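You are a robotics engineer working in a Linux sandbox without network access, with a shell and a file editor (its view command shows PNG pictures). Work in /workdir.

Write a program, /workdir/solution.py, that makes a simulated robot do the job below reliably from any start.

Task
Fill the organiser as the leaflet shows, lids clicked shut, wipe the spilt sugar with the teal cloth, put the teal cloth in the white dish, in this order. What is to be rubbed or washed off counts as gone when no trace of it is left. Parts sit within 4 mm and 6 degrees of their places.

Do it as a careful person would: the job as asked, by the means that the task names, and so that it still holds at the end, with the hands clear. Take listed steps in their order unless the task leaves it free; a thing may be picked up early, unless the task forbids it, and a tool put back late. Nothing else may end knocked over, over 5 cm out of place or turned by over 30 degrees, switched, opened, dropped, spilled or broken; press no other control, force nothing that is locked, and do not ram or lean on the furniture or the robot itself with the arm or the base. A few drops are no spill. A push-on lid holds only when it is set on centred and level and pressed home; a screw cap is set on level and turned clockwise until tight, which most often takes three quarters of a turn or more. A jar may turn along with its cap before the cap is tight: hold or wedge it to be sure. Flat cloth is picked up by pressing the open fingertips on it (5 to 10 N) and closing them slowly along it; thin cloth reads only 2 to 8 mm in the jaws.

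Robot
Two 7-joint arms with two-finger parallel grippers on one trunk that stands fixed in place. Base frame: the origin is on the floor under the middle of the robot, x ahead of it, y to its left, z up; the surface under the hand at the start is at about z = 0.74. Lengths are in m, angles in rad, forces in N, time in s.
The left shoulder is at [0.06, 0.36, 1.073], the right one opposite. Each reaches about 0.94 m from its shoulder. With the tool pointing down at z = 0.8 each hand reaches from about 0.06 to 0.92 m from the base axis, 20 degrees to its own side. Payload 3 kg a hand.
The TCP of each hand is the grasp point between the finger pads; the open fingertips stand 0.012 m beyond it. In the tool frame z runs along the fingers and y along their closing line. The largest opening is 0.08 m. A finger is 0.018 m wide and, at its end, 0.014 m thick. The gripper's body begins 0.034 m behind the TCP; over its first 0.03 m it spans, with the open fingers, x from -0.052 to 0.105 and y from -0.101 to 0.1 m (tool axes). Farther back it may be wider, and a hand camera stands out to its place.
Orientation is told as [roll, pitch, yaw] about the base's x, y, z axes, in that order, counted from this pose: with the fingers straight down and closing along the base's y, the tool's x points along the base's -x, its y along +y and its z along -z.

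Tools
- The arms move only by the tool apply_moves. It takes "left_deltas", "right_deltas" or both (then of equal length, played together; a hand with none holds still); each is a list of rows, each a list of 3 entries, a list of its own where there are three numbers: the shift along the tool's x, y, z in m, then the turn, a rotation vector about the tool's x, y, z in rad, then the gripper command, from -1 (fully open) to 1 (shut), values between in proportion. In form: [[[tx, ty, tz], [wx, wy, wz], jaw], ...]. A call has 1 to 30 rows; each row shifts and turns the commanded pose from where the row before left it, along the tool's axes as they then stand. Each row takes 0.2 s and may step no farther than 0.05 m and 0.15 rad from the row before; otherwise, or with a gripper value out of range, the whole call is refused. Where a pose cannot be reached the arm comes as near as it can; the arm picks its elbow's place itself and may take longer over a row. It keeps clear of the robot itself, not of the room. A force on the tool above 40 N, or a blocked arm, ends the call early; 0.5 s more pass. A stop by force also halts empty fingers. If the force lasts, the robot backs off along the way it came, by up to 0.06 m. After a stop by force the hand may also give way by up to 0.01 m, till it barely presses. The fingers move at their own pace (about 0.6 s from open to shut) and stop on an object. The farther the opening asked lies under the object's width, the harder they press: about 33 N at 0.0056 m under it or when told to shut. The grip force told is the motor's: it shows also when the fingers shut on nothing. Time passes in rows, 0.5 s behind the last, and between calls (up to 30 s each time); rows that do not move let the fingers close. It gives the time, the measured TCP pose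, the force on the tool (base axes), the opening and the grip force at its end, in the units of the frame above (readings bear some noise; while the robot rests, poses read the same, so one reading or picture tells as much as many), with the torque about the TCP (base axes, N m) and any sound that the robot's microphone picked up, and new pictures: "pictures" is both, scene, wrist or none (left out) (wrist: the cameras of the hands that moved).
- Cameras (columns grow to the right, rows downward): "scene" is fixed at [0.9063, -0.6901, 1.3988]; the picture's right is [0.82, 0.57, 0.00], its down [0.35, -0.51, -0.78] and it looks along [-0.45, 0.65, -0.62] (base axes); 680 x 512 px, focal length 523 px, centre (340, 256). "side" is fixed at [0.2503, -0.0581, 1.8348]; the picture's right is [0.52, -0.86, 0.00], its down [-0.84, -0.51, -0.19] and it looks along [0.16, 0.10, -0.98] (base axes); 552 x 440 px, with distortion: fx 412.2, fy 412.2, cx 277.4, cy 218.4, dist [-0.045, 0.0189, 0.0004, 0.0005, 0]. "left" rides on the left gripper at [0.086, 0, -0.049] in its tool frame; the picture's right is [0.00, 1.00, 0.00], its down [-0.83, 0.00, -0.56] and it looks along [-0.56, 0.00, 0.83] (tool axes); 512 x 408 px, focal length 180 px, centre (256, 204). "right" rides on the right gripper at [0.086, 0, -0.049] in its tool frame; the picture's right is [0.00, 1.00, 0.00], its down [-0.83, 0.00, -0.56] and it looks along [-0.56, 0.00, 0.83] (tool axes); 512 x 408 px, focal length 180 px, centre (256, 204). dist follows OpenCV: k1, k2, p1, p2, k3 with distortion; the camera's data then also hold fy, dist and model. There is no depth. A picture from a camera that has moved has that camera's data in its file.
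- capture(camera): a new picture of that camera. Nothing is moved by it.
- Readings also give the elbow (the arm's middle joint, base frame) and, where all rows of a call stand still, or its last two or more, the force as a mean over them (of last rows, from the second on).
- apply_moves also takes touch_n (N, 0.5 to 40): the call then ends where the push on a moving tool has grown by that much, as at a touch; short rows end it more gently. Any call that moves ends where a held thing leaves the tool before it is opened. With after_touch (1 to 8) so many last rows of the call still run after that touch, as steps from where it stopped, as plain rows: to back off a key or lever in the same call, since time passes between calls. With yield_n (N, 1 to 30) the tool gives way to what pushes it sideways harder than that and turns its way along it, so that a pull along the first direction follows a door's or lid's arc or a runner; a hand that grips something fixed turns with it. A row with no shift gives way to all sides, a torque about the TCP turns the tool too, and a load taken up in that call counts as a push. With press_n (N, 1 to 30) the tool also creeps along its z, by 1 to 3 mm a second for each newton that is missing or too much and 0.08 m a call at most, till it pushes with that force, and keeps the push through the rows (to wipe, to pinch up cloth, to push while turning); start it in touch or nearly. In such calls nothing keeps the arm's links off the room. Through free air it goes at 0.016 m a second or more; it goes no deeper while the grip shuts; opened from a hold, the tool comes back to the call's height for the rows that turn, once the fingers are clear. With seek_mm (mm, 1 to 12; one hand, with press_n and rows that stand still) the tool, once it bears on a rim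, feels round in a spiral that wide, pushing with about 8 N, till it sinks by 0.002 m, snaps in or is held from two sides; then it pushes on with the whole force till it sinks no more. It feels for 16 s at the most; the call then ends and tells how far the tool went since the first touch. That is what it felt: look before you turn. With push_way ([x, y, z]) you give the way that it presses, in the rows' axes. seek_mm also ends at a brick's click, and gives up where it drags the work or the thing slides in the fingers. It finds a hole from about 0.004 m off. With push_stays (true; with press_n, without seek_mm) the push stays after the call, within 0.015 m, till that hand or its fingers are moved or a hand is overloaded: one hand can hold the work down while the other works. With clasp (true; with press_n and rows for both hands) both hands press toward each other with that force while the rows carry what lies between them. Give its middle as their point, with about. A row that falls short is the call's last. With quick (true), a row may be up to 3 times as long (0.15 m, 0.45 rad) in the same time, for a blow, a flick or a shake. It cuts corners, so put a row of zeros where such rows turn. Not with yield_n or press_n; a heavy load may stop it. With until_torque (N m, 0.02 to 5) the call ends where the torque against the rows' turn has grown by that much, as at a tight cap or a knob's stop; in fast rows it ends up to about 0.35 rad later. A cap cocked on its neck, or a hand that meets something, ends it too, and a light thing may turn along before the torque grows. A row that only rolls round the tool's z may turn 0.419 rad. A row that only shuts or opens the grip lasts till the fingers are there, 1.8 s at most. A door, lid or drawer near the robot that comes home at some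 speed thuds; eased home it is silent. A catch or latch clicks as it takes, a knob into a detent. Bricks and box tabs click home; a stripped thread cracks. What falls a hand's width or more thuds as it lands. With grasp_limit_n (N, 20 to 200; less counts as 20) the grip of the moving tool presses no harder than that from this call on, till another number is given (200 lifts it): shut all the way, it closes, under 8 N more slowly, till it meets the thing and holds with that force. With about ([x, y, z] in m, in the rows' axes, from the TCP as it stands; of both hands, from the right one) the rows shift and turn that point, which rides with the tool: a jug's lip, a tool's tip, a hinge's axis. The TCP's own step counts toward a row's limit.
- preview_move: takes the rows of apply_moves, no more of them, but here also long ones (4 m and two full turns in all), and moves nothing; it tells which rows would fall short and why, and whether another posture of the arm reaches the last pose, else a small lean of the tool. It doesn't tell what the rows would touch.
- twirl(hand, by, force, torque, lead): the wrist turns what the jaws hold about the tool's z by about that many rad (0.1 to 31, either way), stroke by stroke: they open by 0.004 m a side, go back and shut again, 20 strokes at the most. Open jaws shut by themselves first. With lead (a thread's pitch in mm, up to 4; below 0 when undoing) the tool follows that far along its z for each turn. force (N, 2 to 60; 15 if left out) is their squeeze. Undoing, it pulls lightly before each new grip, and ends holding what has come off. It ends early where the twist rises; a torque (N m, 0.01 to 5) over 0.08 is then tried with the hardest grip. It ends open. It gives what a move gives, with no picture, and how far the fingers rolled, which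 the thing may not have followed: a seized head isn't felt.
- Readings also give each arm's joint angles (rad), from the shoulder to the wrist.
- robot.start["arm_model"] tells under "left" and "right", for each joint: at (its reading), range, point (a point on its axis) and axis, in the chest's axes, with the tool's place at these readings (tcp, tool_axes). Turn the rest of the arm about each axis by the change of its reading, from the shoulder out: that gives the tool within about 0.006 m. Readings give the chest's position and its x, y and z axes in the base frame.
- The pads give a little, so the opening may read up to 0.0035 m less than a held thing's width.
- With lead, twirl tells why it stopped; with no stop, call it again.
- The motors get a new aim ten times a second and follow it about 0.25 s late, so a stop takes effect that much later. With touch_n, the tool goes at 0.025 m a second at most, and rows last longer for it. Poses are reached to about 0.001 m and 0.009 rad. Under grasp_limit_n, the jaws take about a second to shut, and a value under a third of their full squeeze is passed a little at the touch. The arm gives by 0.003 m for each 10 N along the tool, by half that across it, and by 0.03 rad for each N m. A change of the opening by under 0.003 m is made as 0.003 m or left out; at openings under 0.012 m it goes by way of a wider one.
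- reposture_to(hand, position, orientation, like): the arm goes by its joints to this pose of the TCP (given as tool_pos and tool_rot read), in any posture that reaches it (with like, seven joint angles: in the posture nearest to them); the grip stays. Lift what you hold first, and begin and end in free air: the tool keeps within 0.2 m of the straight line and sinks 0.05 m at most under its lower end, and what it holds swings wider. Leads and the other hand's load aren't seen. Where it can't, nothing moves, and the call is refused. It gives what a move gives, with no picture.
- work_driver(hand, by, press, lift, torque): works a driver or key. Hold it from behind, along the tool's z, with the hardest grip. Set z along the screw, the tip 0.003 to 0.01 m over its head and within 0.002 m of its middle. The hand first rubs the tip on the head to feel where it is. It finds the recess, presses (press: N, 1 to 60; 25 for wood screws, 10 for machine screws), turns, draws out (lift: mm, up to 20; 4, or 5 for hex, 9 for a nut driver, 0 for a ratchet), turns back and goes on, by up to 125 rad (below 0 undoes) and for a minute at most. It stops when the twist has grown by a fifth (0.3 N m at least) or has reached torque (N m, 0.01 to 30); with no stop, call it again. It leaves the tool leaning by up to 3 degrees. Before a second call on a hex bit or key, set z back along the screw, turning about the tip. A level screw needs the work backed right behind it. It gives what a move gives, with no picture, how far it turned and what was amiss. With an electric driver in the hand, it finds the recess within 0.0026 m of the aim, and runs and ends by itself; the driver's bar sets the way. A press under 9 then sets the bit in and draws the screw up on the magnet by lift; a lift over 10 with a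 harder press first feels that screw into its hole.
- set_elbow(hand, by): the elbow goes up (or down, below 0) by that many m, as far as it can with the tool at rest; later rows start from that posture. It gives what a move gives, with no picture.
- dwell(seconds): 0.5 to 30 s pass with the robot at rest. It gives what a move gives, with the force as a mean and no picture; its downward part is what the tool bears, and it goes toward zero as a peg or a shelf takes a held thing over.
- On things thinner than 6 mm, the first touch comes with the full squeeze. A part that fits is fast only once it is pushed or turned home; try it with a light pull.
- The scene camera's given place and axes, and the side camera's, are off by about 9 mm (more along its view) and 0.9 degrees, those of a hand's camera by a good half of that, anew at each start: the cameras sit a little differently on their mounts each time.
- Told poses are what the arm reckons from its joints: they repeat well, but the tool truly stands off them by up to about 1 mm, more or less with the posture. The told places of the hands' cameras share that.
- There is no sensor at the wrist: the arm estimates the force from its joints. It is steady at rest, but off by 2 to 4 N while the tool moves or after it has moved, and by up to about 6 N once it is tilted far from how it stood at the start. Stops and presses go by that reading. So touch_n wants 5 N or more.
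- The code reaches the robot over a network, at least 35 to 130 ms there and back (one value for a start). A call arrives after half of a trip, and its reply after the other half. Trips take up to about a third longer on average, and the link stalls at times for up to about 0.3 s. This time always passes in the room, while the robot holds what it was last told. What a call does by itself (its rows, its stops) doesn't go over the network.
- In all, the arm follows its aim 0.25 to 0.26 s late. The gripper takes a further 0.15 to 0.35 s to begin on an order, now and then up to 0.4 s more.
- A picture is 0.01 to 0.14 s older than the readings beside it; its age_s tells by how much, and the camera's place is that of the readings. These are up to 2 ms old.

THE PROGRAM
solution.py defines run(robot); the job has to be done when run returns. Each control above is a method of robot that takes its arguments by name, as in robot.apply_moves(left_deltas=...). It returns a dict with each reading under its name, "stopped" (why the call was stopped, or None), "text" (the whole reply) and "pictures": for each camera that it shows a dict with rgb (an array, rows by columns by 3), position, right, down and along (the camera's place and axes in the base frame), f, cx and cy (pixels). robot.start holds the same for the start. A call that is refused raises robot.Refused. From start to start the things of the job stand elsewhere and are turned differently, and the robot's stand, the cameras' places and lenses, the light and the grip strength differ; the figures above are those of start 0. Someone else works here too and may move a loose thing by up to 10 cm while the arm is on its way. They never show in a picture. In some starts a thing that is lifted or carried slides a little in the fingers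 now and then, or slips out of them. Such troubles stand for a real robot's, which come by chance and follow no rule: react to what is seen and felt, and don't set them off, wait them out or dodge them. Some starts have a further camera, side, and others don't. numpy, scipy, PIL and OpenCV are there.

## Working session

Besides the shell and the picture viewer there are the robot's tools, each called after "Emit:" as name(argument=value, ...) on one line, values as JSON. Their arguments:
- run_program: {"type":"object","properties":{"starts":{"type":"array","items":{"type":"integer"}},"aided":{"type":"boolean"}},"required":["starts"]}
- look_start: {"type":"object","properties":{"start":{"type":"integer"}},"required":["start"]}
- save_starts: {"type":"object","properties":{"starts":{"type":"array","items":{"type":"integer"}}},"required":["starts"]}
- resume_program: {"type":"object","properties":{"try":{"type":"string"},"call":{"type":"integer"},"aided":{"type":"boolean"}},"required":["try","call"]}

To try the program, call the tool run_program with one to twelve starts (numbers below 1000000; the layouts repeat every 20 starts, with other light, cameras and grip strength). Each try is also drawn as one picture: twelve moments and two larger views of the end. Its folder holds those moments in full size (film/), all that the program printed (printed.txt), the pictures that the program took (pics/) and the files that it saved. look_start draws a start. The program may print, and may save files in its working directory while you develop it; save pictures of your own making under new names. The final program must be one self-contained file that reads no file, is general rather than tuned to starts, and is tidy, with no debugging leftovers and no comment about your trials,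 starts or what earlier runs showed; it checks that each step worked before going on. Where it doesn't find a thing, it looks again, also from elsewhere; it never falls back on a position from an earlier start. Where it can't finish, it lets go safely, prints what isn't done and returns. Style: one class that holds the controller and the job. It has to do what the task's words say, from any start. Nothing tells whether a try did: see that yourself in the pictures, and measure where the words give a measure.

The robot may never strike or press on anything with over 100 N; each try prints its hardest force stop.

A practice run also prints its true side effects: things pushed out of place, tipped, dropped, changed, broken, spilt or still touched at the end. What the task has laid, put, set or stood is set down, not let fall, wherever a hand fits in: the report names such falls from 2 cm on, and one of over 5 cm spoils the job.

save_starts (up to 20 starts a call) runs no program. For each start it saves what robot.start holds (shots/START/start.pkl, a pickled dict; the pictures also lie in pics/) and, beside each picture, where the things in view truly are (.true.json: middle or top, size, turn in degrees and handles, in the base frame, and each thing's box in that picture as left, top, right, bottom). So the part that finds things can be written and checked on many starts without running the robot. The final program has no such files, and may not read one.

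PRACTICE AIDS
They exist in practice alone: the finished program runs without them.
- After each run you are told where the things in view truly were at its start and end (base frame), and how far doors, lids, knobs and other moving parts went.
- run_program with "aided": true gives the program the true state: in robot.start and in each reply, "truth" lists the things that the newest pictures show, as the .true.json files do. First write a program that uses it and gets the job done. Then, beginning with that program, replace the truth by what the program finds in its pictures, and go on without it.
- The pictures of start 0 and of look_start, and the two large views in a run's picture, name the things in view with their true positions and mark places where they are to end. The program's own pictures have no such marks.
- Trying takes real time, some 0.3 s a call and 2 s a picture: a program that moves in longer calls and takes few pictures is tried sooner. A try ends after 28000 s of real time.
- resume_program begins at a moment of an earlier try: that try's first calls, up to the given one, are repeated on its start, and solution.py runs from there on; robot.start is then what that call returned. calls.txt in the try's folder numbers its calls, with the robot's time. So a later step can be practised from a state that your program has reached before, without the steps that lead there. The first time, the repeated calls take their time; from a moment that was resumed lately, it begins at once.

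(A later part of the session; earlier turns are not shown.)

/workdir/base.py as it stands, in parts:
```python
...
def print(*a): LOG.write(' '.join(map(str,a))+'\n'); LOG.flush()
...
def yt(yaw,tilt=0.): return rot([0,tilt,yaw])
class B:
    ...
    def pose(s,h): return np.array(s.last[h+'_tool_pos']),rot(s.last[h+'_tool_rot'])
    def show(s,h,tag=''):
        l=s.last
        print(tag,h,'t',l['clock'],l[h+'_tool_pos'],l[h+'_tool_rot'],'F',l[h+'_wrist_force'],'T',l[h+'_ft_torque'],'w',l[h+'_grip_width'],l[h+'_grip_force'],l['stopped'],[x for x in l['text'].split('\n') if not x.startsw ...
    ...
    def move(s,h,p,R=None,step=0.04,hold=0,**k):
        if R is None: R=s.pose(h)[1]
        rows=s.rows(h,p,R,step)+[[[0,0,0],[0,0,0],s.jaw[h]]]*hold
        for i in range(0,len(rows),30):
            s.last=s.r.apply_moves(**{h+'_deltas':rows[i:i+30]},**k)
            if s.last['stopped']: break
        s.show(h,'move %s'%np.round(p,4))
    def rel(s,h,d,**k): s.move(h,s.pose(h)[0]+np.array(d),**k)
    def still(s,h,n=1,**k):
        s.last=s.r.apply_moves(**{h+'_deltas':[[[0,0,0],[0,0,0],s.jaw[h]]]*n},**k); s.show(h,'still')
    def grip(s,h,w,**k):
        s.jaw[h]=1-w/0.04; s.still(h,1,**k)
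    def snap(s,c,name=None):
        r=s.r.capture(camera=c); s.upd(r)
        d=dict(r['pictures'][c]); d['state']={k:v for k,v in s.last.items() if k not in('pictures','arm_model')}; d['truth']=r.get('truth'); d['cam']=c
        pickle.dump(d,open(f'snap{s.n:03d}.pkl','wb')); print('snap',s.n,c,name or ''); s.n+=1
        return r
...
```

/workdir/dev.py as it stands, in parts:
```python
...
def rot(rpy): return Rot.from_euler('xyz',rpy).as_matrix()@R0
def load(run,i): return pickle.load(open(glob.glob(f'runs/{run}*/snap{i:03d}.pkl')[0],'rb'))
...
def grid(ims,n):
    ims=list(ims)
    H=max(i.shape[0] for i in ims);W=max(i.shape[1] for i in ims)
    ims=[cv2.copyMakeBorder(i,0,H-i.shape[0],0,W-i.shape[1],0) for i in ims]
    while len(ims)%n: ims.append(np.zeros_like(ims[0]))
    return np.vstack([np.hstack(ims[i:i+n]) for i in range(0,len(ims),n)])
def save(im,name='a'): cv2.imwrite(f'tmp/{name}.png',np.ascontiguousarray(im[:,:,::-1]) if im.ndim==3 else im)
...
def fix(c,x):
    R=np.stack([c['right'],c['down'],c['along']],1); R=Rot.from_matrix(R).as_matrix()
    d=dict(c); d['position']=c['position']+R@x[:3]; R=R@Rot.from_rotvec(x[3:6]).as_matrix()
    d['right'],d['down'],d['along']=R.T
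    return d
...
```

View /workdir/tmp/a.png

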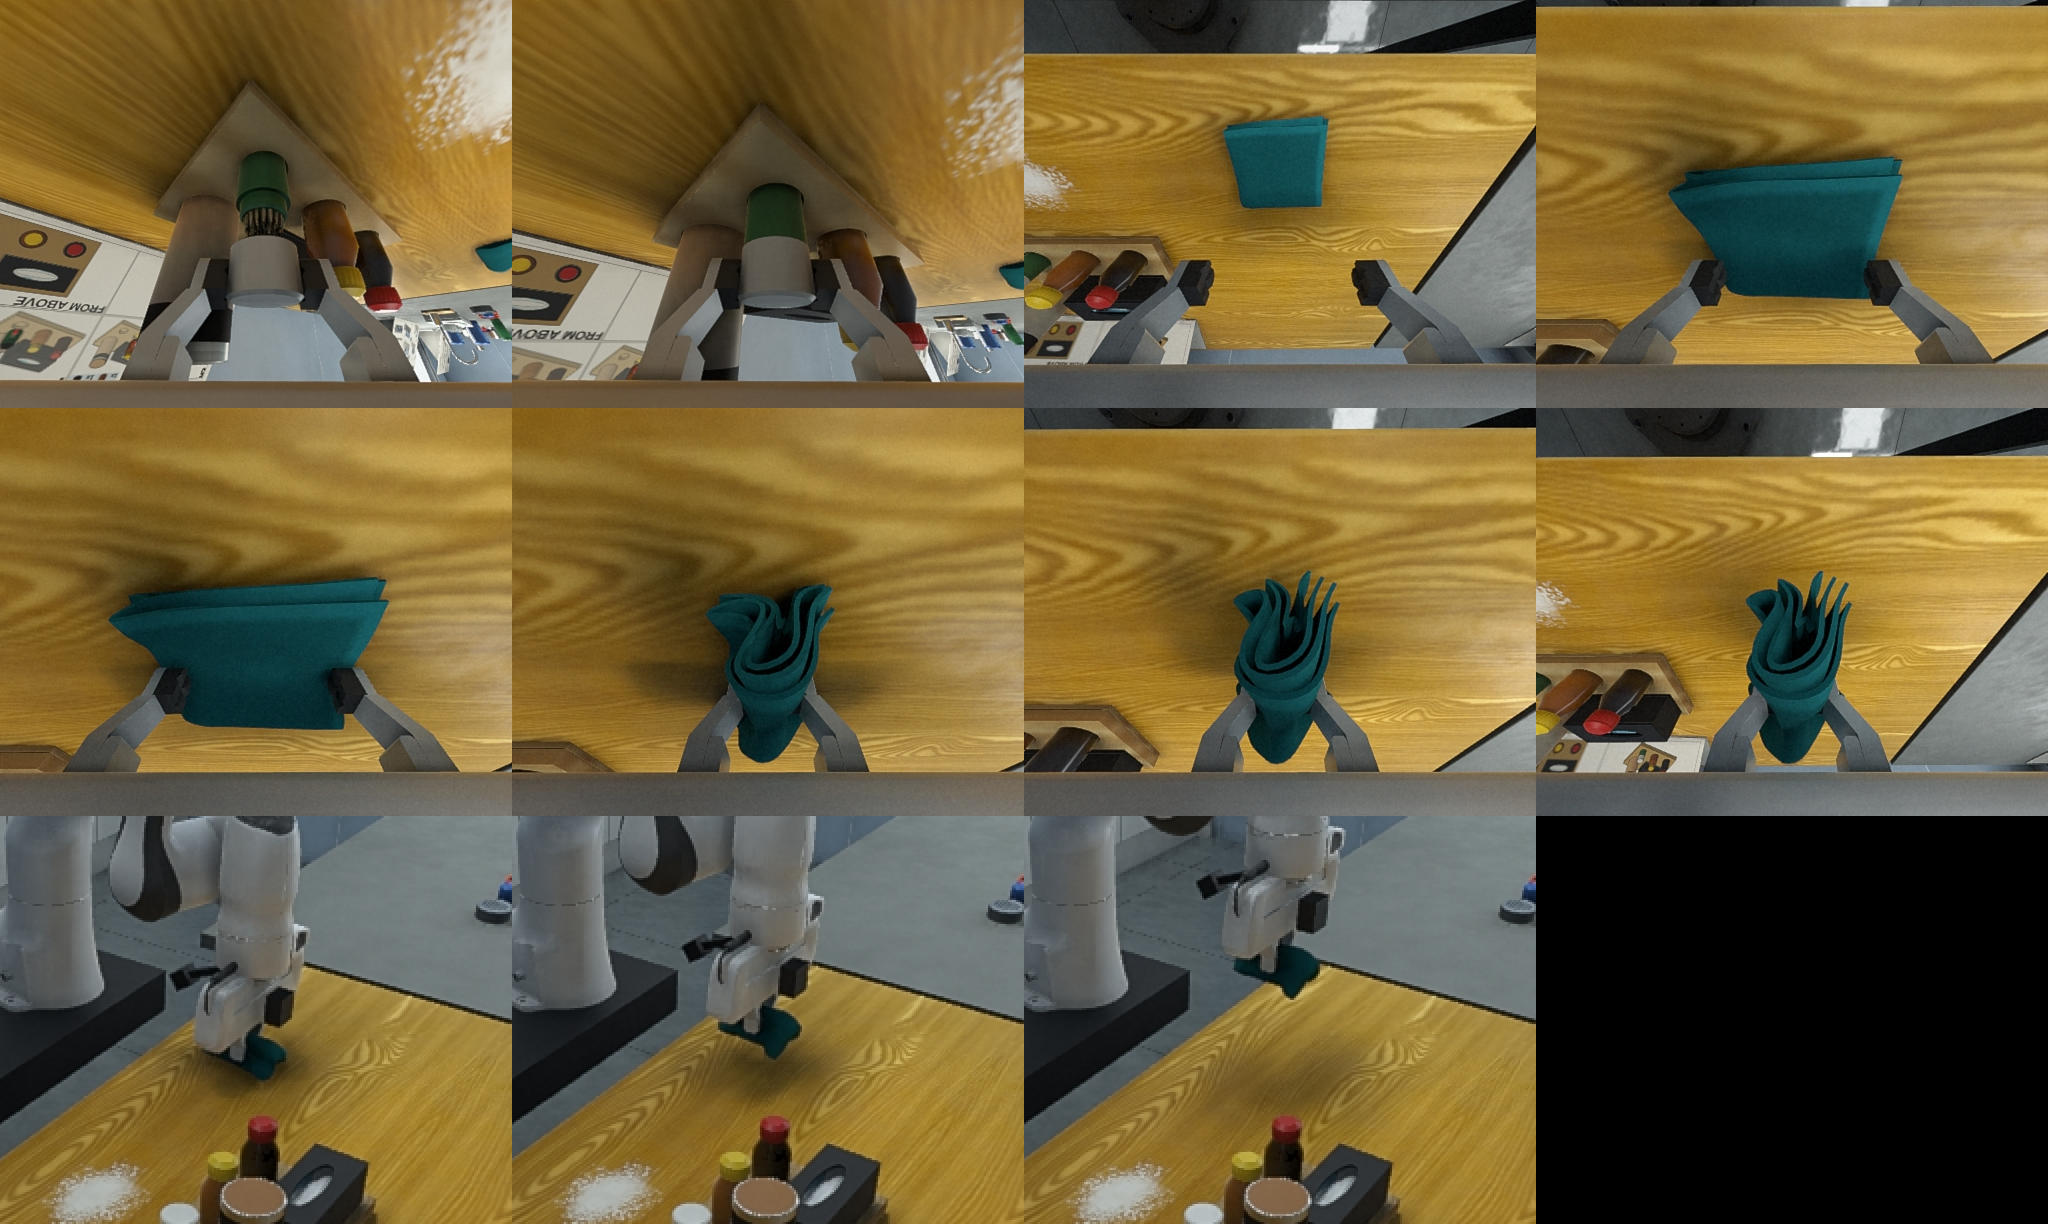

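```bash
cd /workdir; grep -n "heard" runs/007_start0/log.txt | cut -c1-260;  grep -B2 -A1 "bottom at 0.78979" runs/007_start0/log.txt | cut -c1-360; tail -1 runs/007_start0/calls.txt
cat > exp.py <<'EOF'
def run(robot):
    b=B(robot); rad=np.radians
    h='left'; b.jaw[h]=1
    b.move('right',[0.42,-0.2,0.93],yt(1.57,0.0)); b.snap('right')
    def look():
        p=b.pose(h)[0]
        b.rel(h,[0,0,0.05]); b.move(h,[0.395,0.2,0.82]); b.snap('right'); b.snap(h)
    b.move('right',[0.40,-0.15,0.88],yt(1.57,0.0)); b.snap('right')
    for x,f in ((0.395,6),(0.395,6),(0.395,12)):
        b.move('right',[0.40,-0.3,0.95])
        b.move(h,[x,0.11,0.80],yt(0))
        b.move(h,[x,0.11,0.745],yt(0),step=0.005,touch_n=5)
        b.still(h,3,press_n=f)
        b.move(h,b.pose(h)[0]+[0,-0.20,0],step=0.012,press_n=f); b.snap(h)
        b.rel(h,[0,0,0.05]); b.move(h,[0.395,0.2,0.82]); 
        b.move('right',[0.40,-0.1,0.88]); b.snap('right')
EOF
cat base.py exp.py > solution.py
```

```text
26:move [ 0.53  -0.053  0.798] right t 199.0 [0.53, -0.0532, 0.8078] [-0.002, -0.295, 0.737] F [0.8, 1.6, -1.3] T [-0.17, 0.19, 0.07] w 0.0339 32.3 stopped in row 8 (right hand): the force on the tool changed by as much as was asked; the commanded pose now lie
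snap 0 right toothpick cap over
move [ 0.53  -0.053  0.798] right t 199.0 [0.53, -0.0532, 0.8078] [-0.002, -0.295, 0.737] F [0.8, 1.6, -1.3] T [-0.17, 0.19, 0.07] w 0.0339 32.3 stopped in row 8 (right hand): the force on the tool changed by as much as was asked; the commanded pose now lies on the row's line, as far along as the tool got ['heard: snap', "stopped in row 8 (right hand): the f
  bottom at 0.7897993959752493
still right t 200.0 [0.53, -0.0532, 0.8081] [0.0, -0.295, 0.735] F [0.6, 1.7, -1.0] T [-0.22, 0.25, 0.06] w 0.0339 33.0 None []
200 227.9 s capture
```

Emit:
resume_program(try="007_start0", call=200, aided=true)

```text
start 0: the program ran to its end; ended at 282 s after 34 calls; force stops 0; side effects: or cloth is still touched; picture: runs/008_start0/film.png
truly, at the start (base frame, m): tissue holder middle [0.395, 0.191, 0.755], turned 170.0 degrees; tissue pack middle [0.327, 0.037, 0.763], turned 86.0 degrees; peach flask middle [0.59, -0.14, 0.8], turned -136.0 degrees; soy sauce cruet middle [0.375, -0.175, 0.783], turned -163.0 degrees; vinegar cruet middle [0.395, -0.026, 0.783], turned -53.0 degrees; toothpick pot middle [0.398, -0.328, 0.77], turned -118.0 degrees; tissue cover middle [0.623, 0.268, 0.762], turned 151.0 degrees; toothpick cap middle [0.302, -0.17, 0.752], turned -11.0 degrees; teal cloth middle [0.378, 0.341, 0.745], its own corners [[0.324, 0.393, 0.741], [0.322, 0.387, 0.744], [0.321, 0.385, 0.746], [0.329, 0.391, 0.749]], 28% lying open; spilt sugar middle [0.395, 0.0, 0.74], turned 90.0 degrees; white dish top [0.542, -0.348, 0.743], turned 88.0 degrees; white dish middle [0.542, -0.348, 0.748], turned -92.0 degrees; leaflet middle [0.855, -0.086, 0.873], turned -95.0 degrees
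truly, at the end (base frame, m): tissue holder middle [0.605, 0.068, 0.761], turned 90.0 degrees; tissue pack middle [0.605, 0.068, 0.773], turned 90.0 degrees; peach flask middle [0.603, -0.053, 0.806], turned -136.0 degrees; soy sauce cruet middle [0.53, 0.102, 0.789], turned -164.0 degrees; vinegar cruet middle [0.53, 0.025, 0.789], turned -53.0 degrees; toothpick pot middle [0.531, -0.053, 0.777], turned -79.0 degrees; tissue cover middle [0.605, 0.068, 0.784], turned 90.0 degrees; toothpick cap middle [0.531, -0.053, 0.802], turned 99.0 degrees; teal cloth middle [0.394, 0.2, 0.812], its own corners [[0.341, 0.214, 0.79], [0.341, 0.221, 0.8], [0.339, 0.221, 0.807], [0.348, 0.222, 0.807]], 11% lying open; spilt sugar middle [0.395, 0.0, 0.74], turned 90.0 degrees; white dish top [0.542, -0.348, 0.743], turned 88.0 degrees; white dish middle [0.542, -0.348, 0.748], turned -92.0 degrees; leaflet middle [0.855, -0.086, 0.873], turned -95.0 degrees
```

```bash
cd /workdir; cut -c1-170 runs/008_start0/log.txt | grep -E " left" | sed -e 's/T \[[^]]*\]//' | head -24;  python3 -c "
from dev import *
save(grid([load('008',i)['rgb'] for i in (1,2,3,5,7,6)],3))
"
```

```text
move [0.395 0.11  0.8  ] left t 235.8 [0.3947, 0.1097, 0.8001] [-0.003, 0.0, 0.001] F [0.9, 1.1, 0.0]  w 0.0116 26.2 None []
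move [0.395 0.11  0.745] left t 238.4 [0.3959, 0.1094, 0.7653] [-0.003, 0.0, 0.001] F [0.6, -0.1, 1.6]  w 0.0113 25.7 stopped in row 10 (left hand): th
still left t 239.6 [0.3965, 0.1093, 0.7641] [-0.003, 0.0, 0.001] F [0.5, 0.3, 4.0]  w 0.0113 25.7 None []
move [ 0.3965 -0.0907  0.7641] left t 243.6 [0.3966, -0.0905, 0.7624] [-0.003, 0.0, 0.001] F [0.0, 2.6, 5.8]  w 0.0113 25.4 None []
snap 2 left 
move [ 0.3966 -0.0905  0.8124] left t 244.7 [0.396, -0.0909, 0.8098] [-0.002, 0.002, 0.001] F [0.4, 0.3, -0.4]  w 0.0113 25.8 None []
move [0.395 0.2   0.82 ] left t 247.0 [0.3942, 0.2003, 0.8202] [-0.002, 0.0, 0.001] F [0.0, -0.9, 0.0]  w 0.0113 25.4 None []
move [0.395 0.11  0.8  ] left t 252.2 [0.3949, 0.11, 0.8] [-0.002, 0.0, 0.001] F [-0.3, 1.1, 0.0]  w 0.0113 26.3 None []
move [0.395 0.11  0.745] left t 254.8 [0.3951, 0.1097, 0.7643] [-0.003, 0.0, 0.001] F [0.9, 0.5, 2.1]  w 0.0113 26.1 stopped in row 10 (left hand): 
still left t 255.9 [0.3954, 0.11, 0.7627] [-0.003, 0.0, 0.001] F [1.4, -0.2, 5.4]  w 0.0113 25.6 None []
move [ 0.3954 -0.09    0.7627] left t 259.9 [0.396, -0.0904, 0.7619] [-0.002, 0.002, 0.001] F [1.1, 3.2, 6.4]  w 0.0113 25.8 None []
snap 4 left 
move [ 0.396  -0.0904  0.8119] left t 261.0 [0.3957, -0.0899, 0.81] [0.002, 0.003, 0.0] F [0.2, -0.5, -0.4]  w 0.0113 26.1 None []
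move [0.395 0.2   0.82 ] left t 263.2 [0.3944, 0.1996, 0.8199] [0.0, 0.002, 0.0] F [0.1, -1.5, 0.0]  w 0.0113 26.3 None []
move [0.395 0.11  0.8  ] left t 268.7 [0.395, 0.1097, 0.7998] [0.002, 0.002, 0.002] F [0.2, 1.7, 1.2]  w 0.0113 26.0 None []
move [0.395 0.11  0.745] left t 271.2 [0.3958, 0.1094, 0.7633] [0.0, 0.002, 0.0] F [1.6, -0.2, 2.3]  w 0.0113 26.3 stopped in row 10 (left hand): the 
still left t 272.4 [0.3959, 0.1095, 0.7603] [0.0, 0.0, 0.002] F [2.8, -0.1, 9.3]  w 0.0113 26.0 None []
move [ 0.3959 -0.0905  0.7603] left t 276.4 [0.3963, -0.0899, 0.7586] [0.0, -0.002, -0.004] F [0.1, 4.4, 11.8]  w 0.0113 26.0 None []
snap 6 left 
move [ 0.3963 -0.0899  0.8086] left t 277.6 [0.3942, -0.0904, 0.8045] [0.0, 0.0, -0.004] F [-0.1, 0.8, -0.5]  w 0.0113 26.6 None []
move [0.395 0.2   0.82 ] left t 279.8 [0.3946, 0.1999, 0.8196] [0.0, -0.002, -0.005] F [-0.1, -0.8, 0.0]  w 0.0113 25.6 None []
```

View /workdir/tmp/a.png

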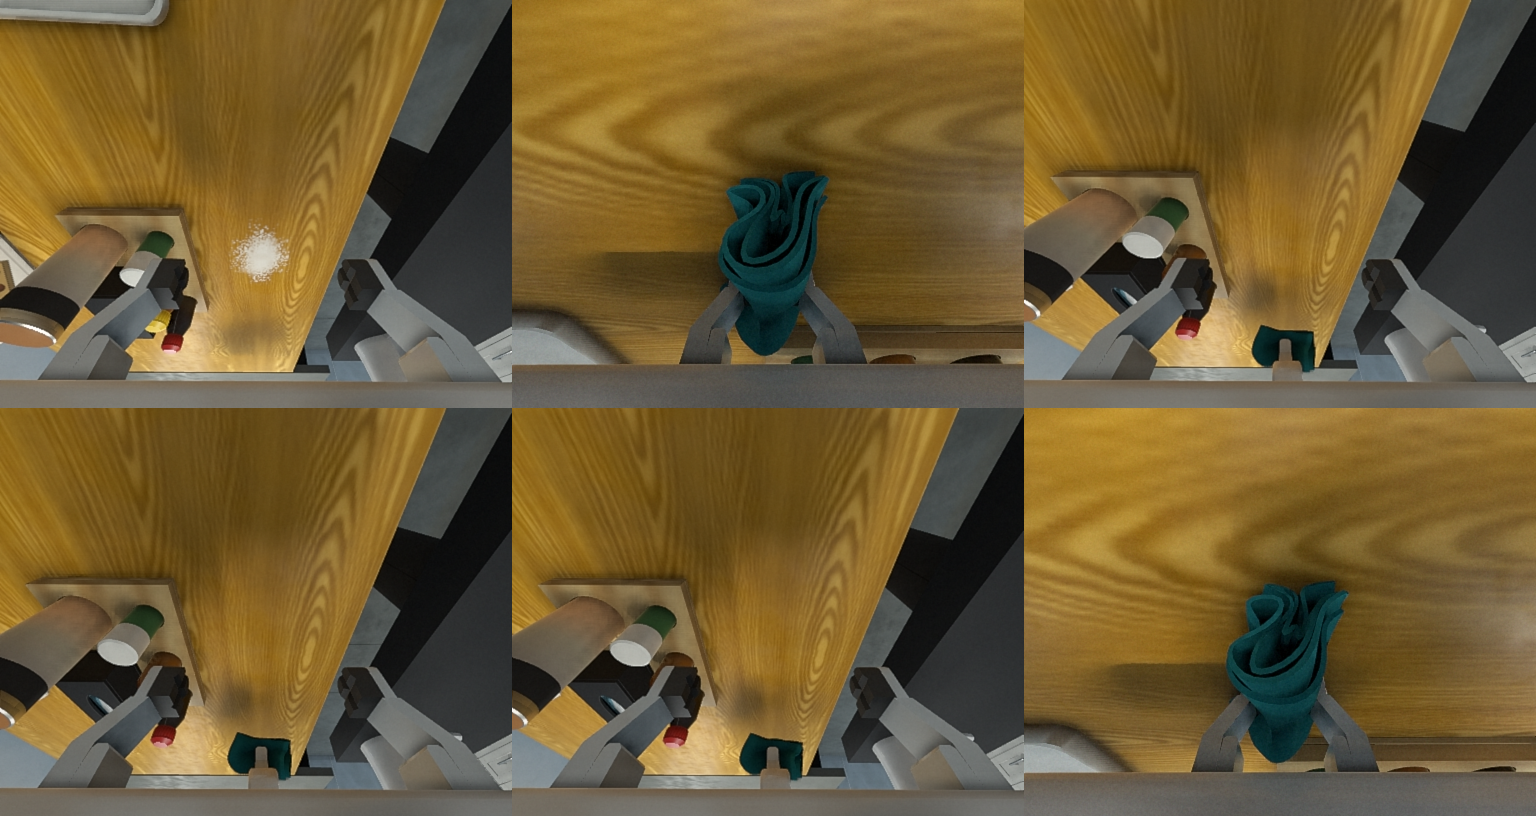

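```bash
cd /workdir
cat > exp.py <<'EOF'
def run(robot):
    b=B(robot); rad=np.radians
    h='left'; b.jaw[h]=1
    b.move('right',[0.40,-0.4,0.95],yt(0))
    b.move(h,[0.395,-0.05,0.80],yt(0))
    b.move(h,[0.395,-0.05,0.745],yt(0),step=0.005,touch_n=5)
    b.rel(h,[0,0,0.008]); 
    b.grip(h,0.04); b.snap(h); b.grip(h,0.08); b.snap(h)
    b.rel(h,[0,0,0.12],step=0.02); b.snap(h); print(b.truth['teal cloth'])
    b.move(h,[0.4,0.35,1.0])
    h='right'
    c=np.array(b.truth['teal cloth']['centre'])
    b.move(h,[c[0],c[1],0.88],yt(0)); b.snap(h)
    b.move(h,[c[0],c[1],0.785],yt(0))
    b.move(h,[c[0],c[1],0.745],yt(0),step=0.005,touch_n=6)
    b.still(h,4,press_n=8); b.snap(h)
    rows=[[[0,0,0],[0,0,0],j] for j in np.linspace(-1,1,13)[1:]]+[[[0,0,0],[0,0,0],1]]*3
    b.jaw[h]=1; b.last=robot.apply_moves(right_deltas=rows,press_n=8,grasp_limit_n=200); b.show(h)
    b.rel(h,[0,0,0.12],step=0.02); b.snap(h); print(b.truth['teal cloth'])
    b.move(h,[0.542,-0.348,0.88]); b.move(h,[0.542,-0.348,0.80]); b.move(h,[0.542,-0.348,0.745],step=0.005,touch_n=5)
    b.rel(h,[0,0,0.008]); b.grip(h,0.08); b.rel(h,[0,0,0.12],step=0.02); b.snap(h); print(b.truth['teal cloth'])
EOF
cat base.py exp.py > solution.py
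```

```text
(no output)
```

Emit:
resume_program(try="008_start0", call=234, aided=true)

```text
start 0: the program ran to its end; ended at 324 s after 27 calls; force stops 2, the hardest at 40 N; side effects: none; picture: runs/009_start0/film.png
truly, at the start (base frame, m): tissue holder middle [0.395, 0.191, 0.755], turned 170.0 degrees; tissue pack middle [0.327, 0.037, 0.763], turned 86.0 degrees; peach flask middle [0.59, -0.14, 0.8], turned -136.0 degrees; soy sauce cruet middle [0.375, -0.175, 0.783], turned -163.0 degrees; vinegar cruet middle [0.395, -0.026, 0.783], turned -53.0 degrees; toothpick pot middle [0.398, -0.328, 0.77], turned -118.0 degrees; tissue cover middle [0.623, 0.268, 0.762], turned 151.0 degrees; toothpick cap middle [0.302, -0.17, 0.752], turned -11.0 degrees; teal cloth middle [0.378, 0.341, 0.745], its own corners [[0.324, 0.393, 0.741], [0.322, 0.387, 0.744], [0.321, 0.385, 0.746], [0.329, 0.391, 0.749]], 28% lying open; spilt sugar middle [0.395, 0.0, 0.74], turned 90.0 degrees; white dish top [0.542, -0.348, 0.743], turned 88.0 degrees; white dish middle [0.542, -0.348, 0.748], turned -92.0 degrees; leaflet middle [0.855, -0.086, 0.873], turned -95.0 degrees
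truly, at the end (base frame, m): tissue holder middle [0.605, 0.068, 0.761], turned 90.0 degrees; tissue pack middle [0.605, 0.068, 0.773], turned 90.0 degrees; peach flask middle [0.603, -0.053, 0.806], turned -136.0 degrees; soy sauce cruet middle [0.53, 0.102, 0.789], turned -164.0 degrees; vinegar cruet middle [0.53, 0.025, 0.789], turned -53.0 degrees; toothpick pot middle [0.531, -0.053, 0.777], turned -79.0 degrees; tissue cover middle [0.605, 0.068, 0.784], turned 90.0 degrees; toothpick cap middle [0.531, -0.053, 0.802], turned 99.0 degrees; teal cloth middle [0.397, -0.041, 0.751], its own corners [[0.348, 0.008, 0.741], [0.343, 0.002, 0.744], [0.342, -0.002, 0.747], [0.347, -0.006, 0.751]], 25% lying open; spilt sugar middle [0.395, 0.0, 0.74], turned 90.0 degrees; white dish top [0.543, -0.349, 0.743], turned 88.0 degrees; white dish middle [0.543, -0.349, 0.748], turned -92.0 degrees; leaflet middle [0.855, -0.086, 0.873], turned -95.0 degrees
```

```bash
cd /workdir; cut -c1-250 runs/009_start0/log.txt | sed -e 's/T \[[^]]*\]//' | tail -24;  python3 -c "
from dev import *
save(grid([load('009',i)['rgb'] for i in (0,1,2,3,4,5)],3))
"
```

```text
still left t 292.9 [0.3955, -0.0497, 0.7683] [0.003, 0.0, -0.002] F [0.4, -0.1, -0.1]  w 0.08 0.1 None []
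snap 1 left 
move [ 0.3955 -0.0497  0.8883] left t 294.7 [0.3953, -0.049, 0.8884] [0.003, 0.0, -0.002] F [0.0, 0.3, -0.3]  w 0.08 0.2 None []
snap 2 left 
{'name': 'teal cloth', 'centre': [0.396, -0.046, 0.756], 'corners': [[0.34, -0.019, 0.748], [0.344, -0.068, 0.746], [0.439, -0.095, 0.741], [0.445, -0.002, 0.741]], 'top_z': 0.79, 'own_corners': [[0.34, -0.025, 0.741], [0.34, -0.019, 0.748], [0.34, -
move [0.4  0.35 1.  ] left t 297.8 [0.3988, 0.3507, 0.998] [-0.002, 0.002, 0.002] F [0.8, -1.4, 0.3]  w 0.08 0.1 None []
move [ 0.396 -0.046  0.88 ] right t 300.4 [0.3956, -0.0462, 0.8794] [-0.004, 0.002, -0.004] F [0.7, -0.2, 0.6]  w 0.0798 0.0 None []
snap 3 right 
move [ 0.396 -0.046  0.785] right t 301.7 [0.396, -0.0463, 0.7845] [0.002, -0.003, 0.007] F [0.3, -0.7, 0.4]  w 0.0798 0.0 None []
move [ 0.396 -0.046  0.745] right t 303.9 [0.3962, -0.0451, 0.7518] [0.002, -0.004, -0.002] F [-0.8, 0.0, 2.3]  w 0.0798 0.1 stopped in row 8 (right hand): the force on the tool passed its limit at 40 N (the readings are from aft
still right t 305.3 [0.3961, -0.045, 0.7515] [-0.002, -0.002, -0.001] F [-1.8, -1.5, 8.9]  w 0.0798 0.1 None ['stops so far: 1, the hardest at 40 N']
snap 4 right 
 right t 312.1 [0.3957, -0.0448, 0.7515] [-0.002, 0.002, -0.003] F [1.4, 0.9, 3.4]  w 0.0502 0.5 stopped in row 4 (right hand): the force on the tool passed its limit at 40 N (the readings are from after the stop); the commanded
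move [ 0.3957 -0.0448  0.8715] right t 313.9 [0.396, -0.0452, 0.8716] [0.0, 0.005, -0.005] F [0.0, 0.7, 1.8]  w 0.0 24.5 None ['stops so far: 2, the hardest at 40 N']
snap 5 right 
{'name': 'teal cloth', 'centre': [0.397, -0.041, 0.751], 'corners': [[0.348, 0.008, 0.741], [0.344, -0.085, 0.748], [0.445, -0.097, 0.743], [0.454, 0.008, 0.751]], 'top_z': 0.781, 'own_corners': [[0.348, 0.008, 0.741], [0.343, 0.002, 0.744], [0.342, 
move [ 0.542 -0.348  0.88 ] right t 316.3 [0.5421, -0.348, 0.881] [0.002, 0.009, -0.003] F [-0.3, 0.2, 0.8]  w 0.0 24.9 None ['stops so far: 2, the hardest at 40 N']
move [ 0.542 -0.348  0.8  ] right t 317.5 [0.5431, -0.3481, 0.7998] [0.0, 0.005, -0.005] F [-0.2, 0.2, -0.4]  w 0.0 24.8 None ['stops so far: 2, the hardest at 40 N']
move [ 0.542 -0.348  0.745] right t 320.3 [0.5422, -0.3477, 0.7557] [0.0, 0.005, -0.005] F [0.1, -0.7, -1.4]  w 0.0 24.9 stopped in row 11 (right hand): the force on the tool changed by as much as was asked; the commanded pose n
move [ 0.5422 -0.3477  0.7637] right t 321.1 [0.5422, -0.3482, 0.7634] [0.0, 0.005, -0.005] F [0.9, -0.4, 0.1]  w 0.0 24.5 None ['stops so far: 2, the hardest at 40 N']
still right t 322.5 [0.5424, -0.3481, 0.7634] [-0.005, 0.002, -0.005] F [1.4, -0.7, 0.2]  w 0.0798 0.1 None ['stops so far: 2, the hardest at 40 N']
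move [ 0.5424 -0.3481  0.8834] right t 324.3 [0.5417, -0.3488, 0.8825] [-0.005, 0.002, -0.005] F [0.2, 1.1, -1.7]  w 0.0798 0.1 None ['stops so far: 2, the hardest at 40 N']
snap 6 right 
{'name': 'teal cloth', 'centre': [0.397, -0.041, 0.751], 'corners': [[0.348, 0.008, 0.741], [0.344, -0.085, 0.748], [0.445, -0.097, 0.743], [0.454, 0.008, 0.751]], 'top_z': 0.781, 'own_corners': [[0.348, 0.008, 0.741], [0.343, 0.002, 0.744], [0.342, 
```

View /workdir/tmp/a.png

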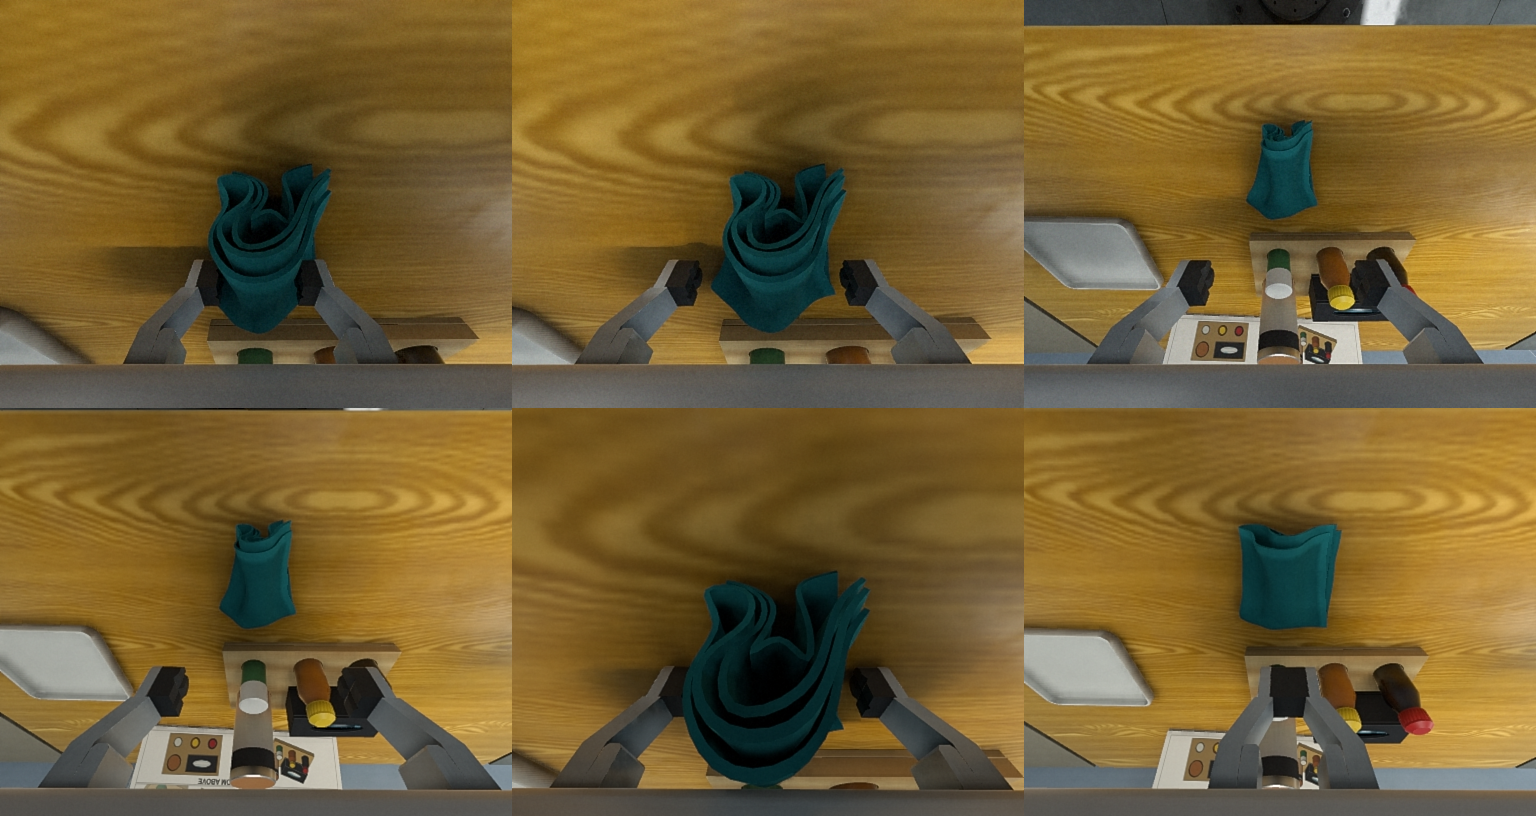

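```bash
cd /workdir
python3 -c "
from dev import *
x=np.load('tmp/cal0r.npy')
cs=[fix(pickle.load(open(f'runs/002_start0/snap{i}.pkl','rb')),x) for i in (0,2,4)]
# corners (pixel) in the three views
def tri(obs):
    A=np.zeros((3,3));b=np.zeros(3)
    for c,q in obs:
        g=cv2.cvtColor(c['rgb'],cv2.COLOR_RGB2GRAY) if 0 else c['rgb'][...,2].copy()
        q=cv2.cornerSubPix(g,np.float32([[q]]),(3,3),(-1,-1),(3,30,0.01))[0,0]+0.5
        d=c['along']+(q[0]-c['cx'])/c['f']*c['right']+(q[1]-c['cy'])/c['f']*c['down']; d/=np.linalg.norm(d)
        M=np.eye(3)-np.outer(d,d);A+=M;b+=M@c['position']
    return np.linalg.solve(A,b)
P=[tri([(cs[0],(180,80)),(cs[1],(87,79))]),tri([(cs[0],(497,113)),(cs[1],(417,111)),(cs[2],(337,110))]),tri([(cs[0],(166,333)),(cs[1],(74,332))]),tri([(cs[0],(486,333)),(cs[1],(405,332)),(cs[2],(325,331))])]
R=Rot.from_euler('z',-5,degrees=True)
for p in P: print(p.round(4),R.inv().apply(p-[0.855,-0.086,0.74]).round(4))
ms=[];ns=[]
for s in range(20):
    d=pickle.load(open(f'shots/{s}/start.pkl','rb'))
    for h in ('left','right'):
        R=rot(d[h+'_tool_rot']); c=d['pictures'][h]; ms.append(R.T@(c['position']-d[h+'_tool_pos'])); ns.append(R.T@c['along'])
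print(np.mean(ms,0),np.std(ms,0),np.mean(ns,0),np.std(ns,0))
ims=[pickle.load(open(f'shots/{s}/start.pkl','rb'))['pictures'][h]['rgb'] for s in range(1,11) for h in ('left','right')]
save(cv2.resize(grid(ims,5),None,fx=0.75,fy=0.75,interpolation=cv2.INTER_AREA))
"
```

```text
[ 0.7382 -0.2854  0.745 ] [-0.099  -0.2088  0.005 ]
[0.78   0.1349 0.7441] [-0.094   0.2135  0.0041]
[ 0.8884 -0.3004  1.0046] [ 0.052  -0.2106  0.2646]
[0.9314 0.1199 1.0059] [0.0582 0.2118 0.2659]
[ 0.08599997  0.00013027 -0.04919584] [0.00045552 0.00046705 0.0002294 ] [-5.62446538e-01  3.48904342e-04  8.26817218e-01] [0.00117297 0.00105662 0.00078768]
```

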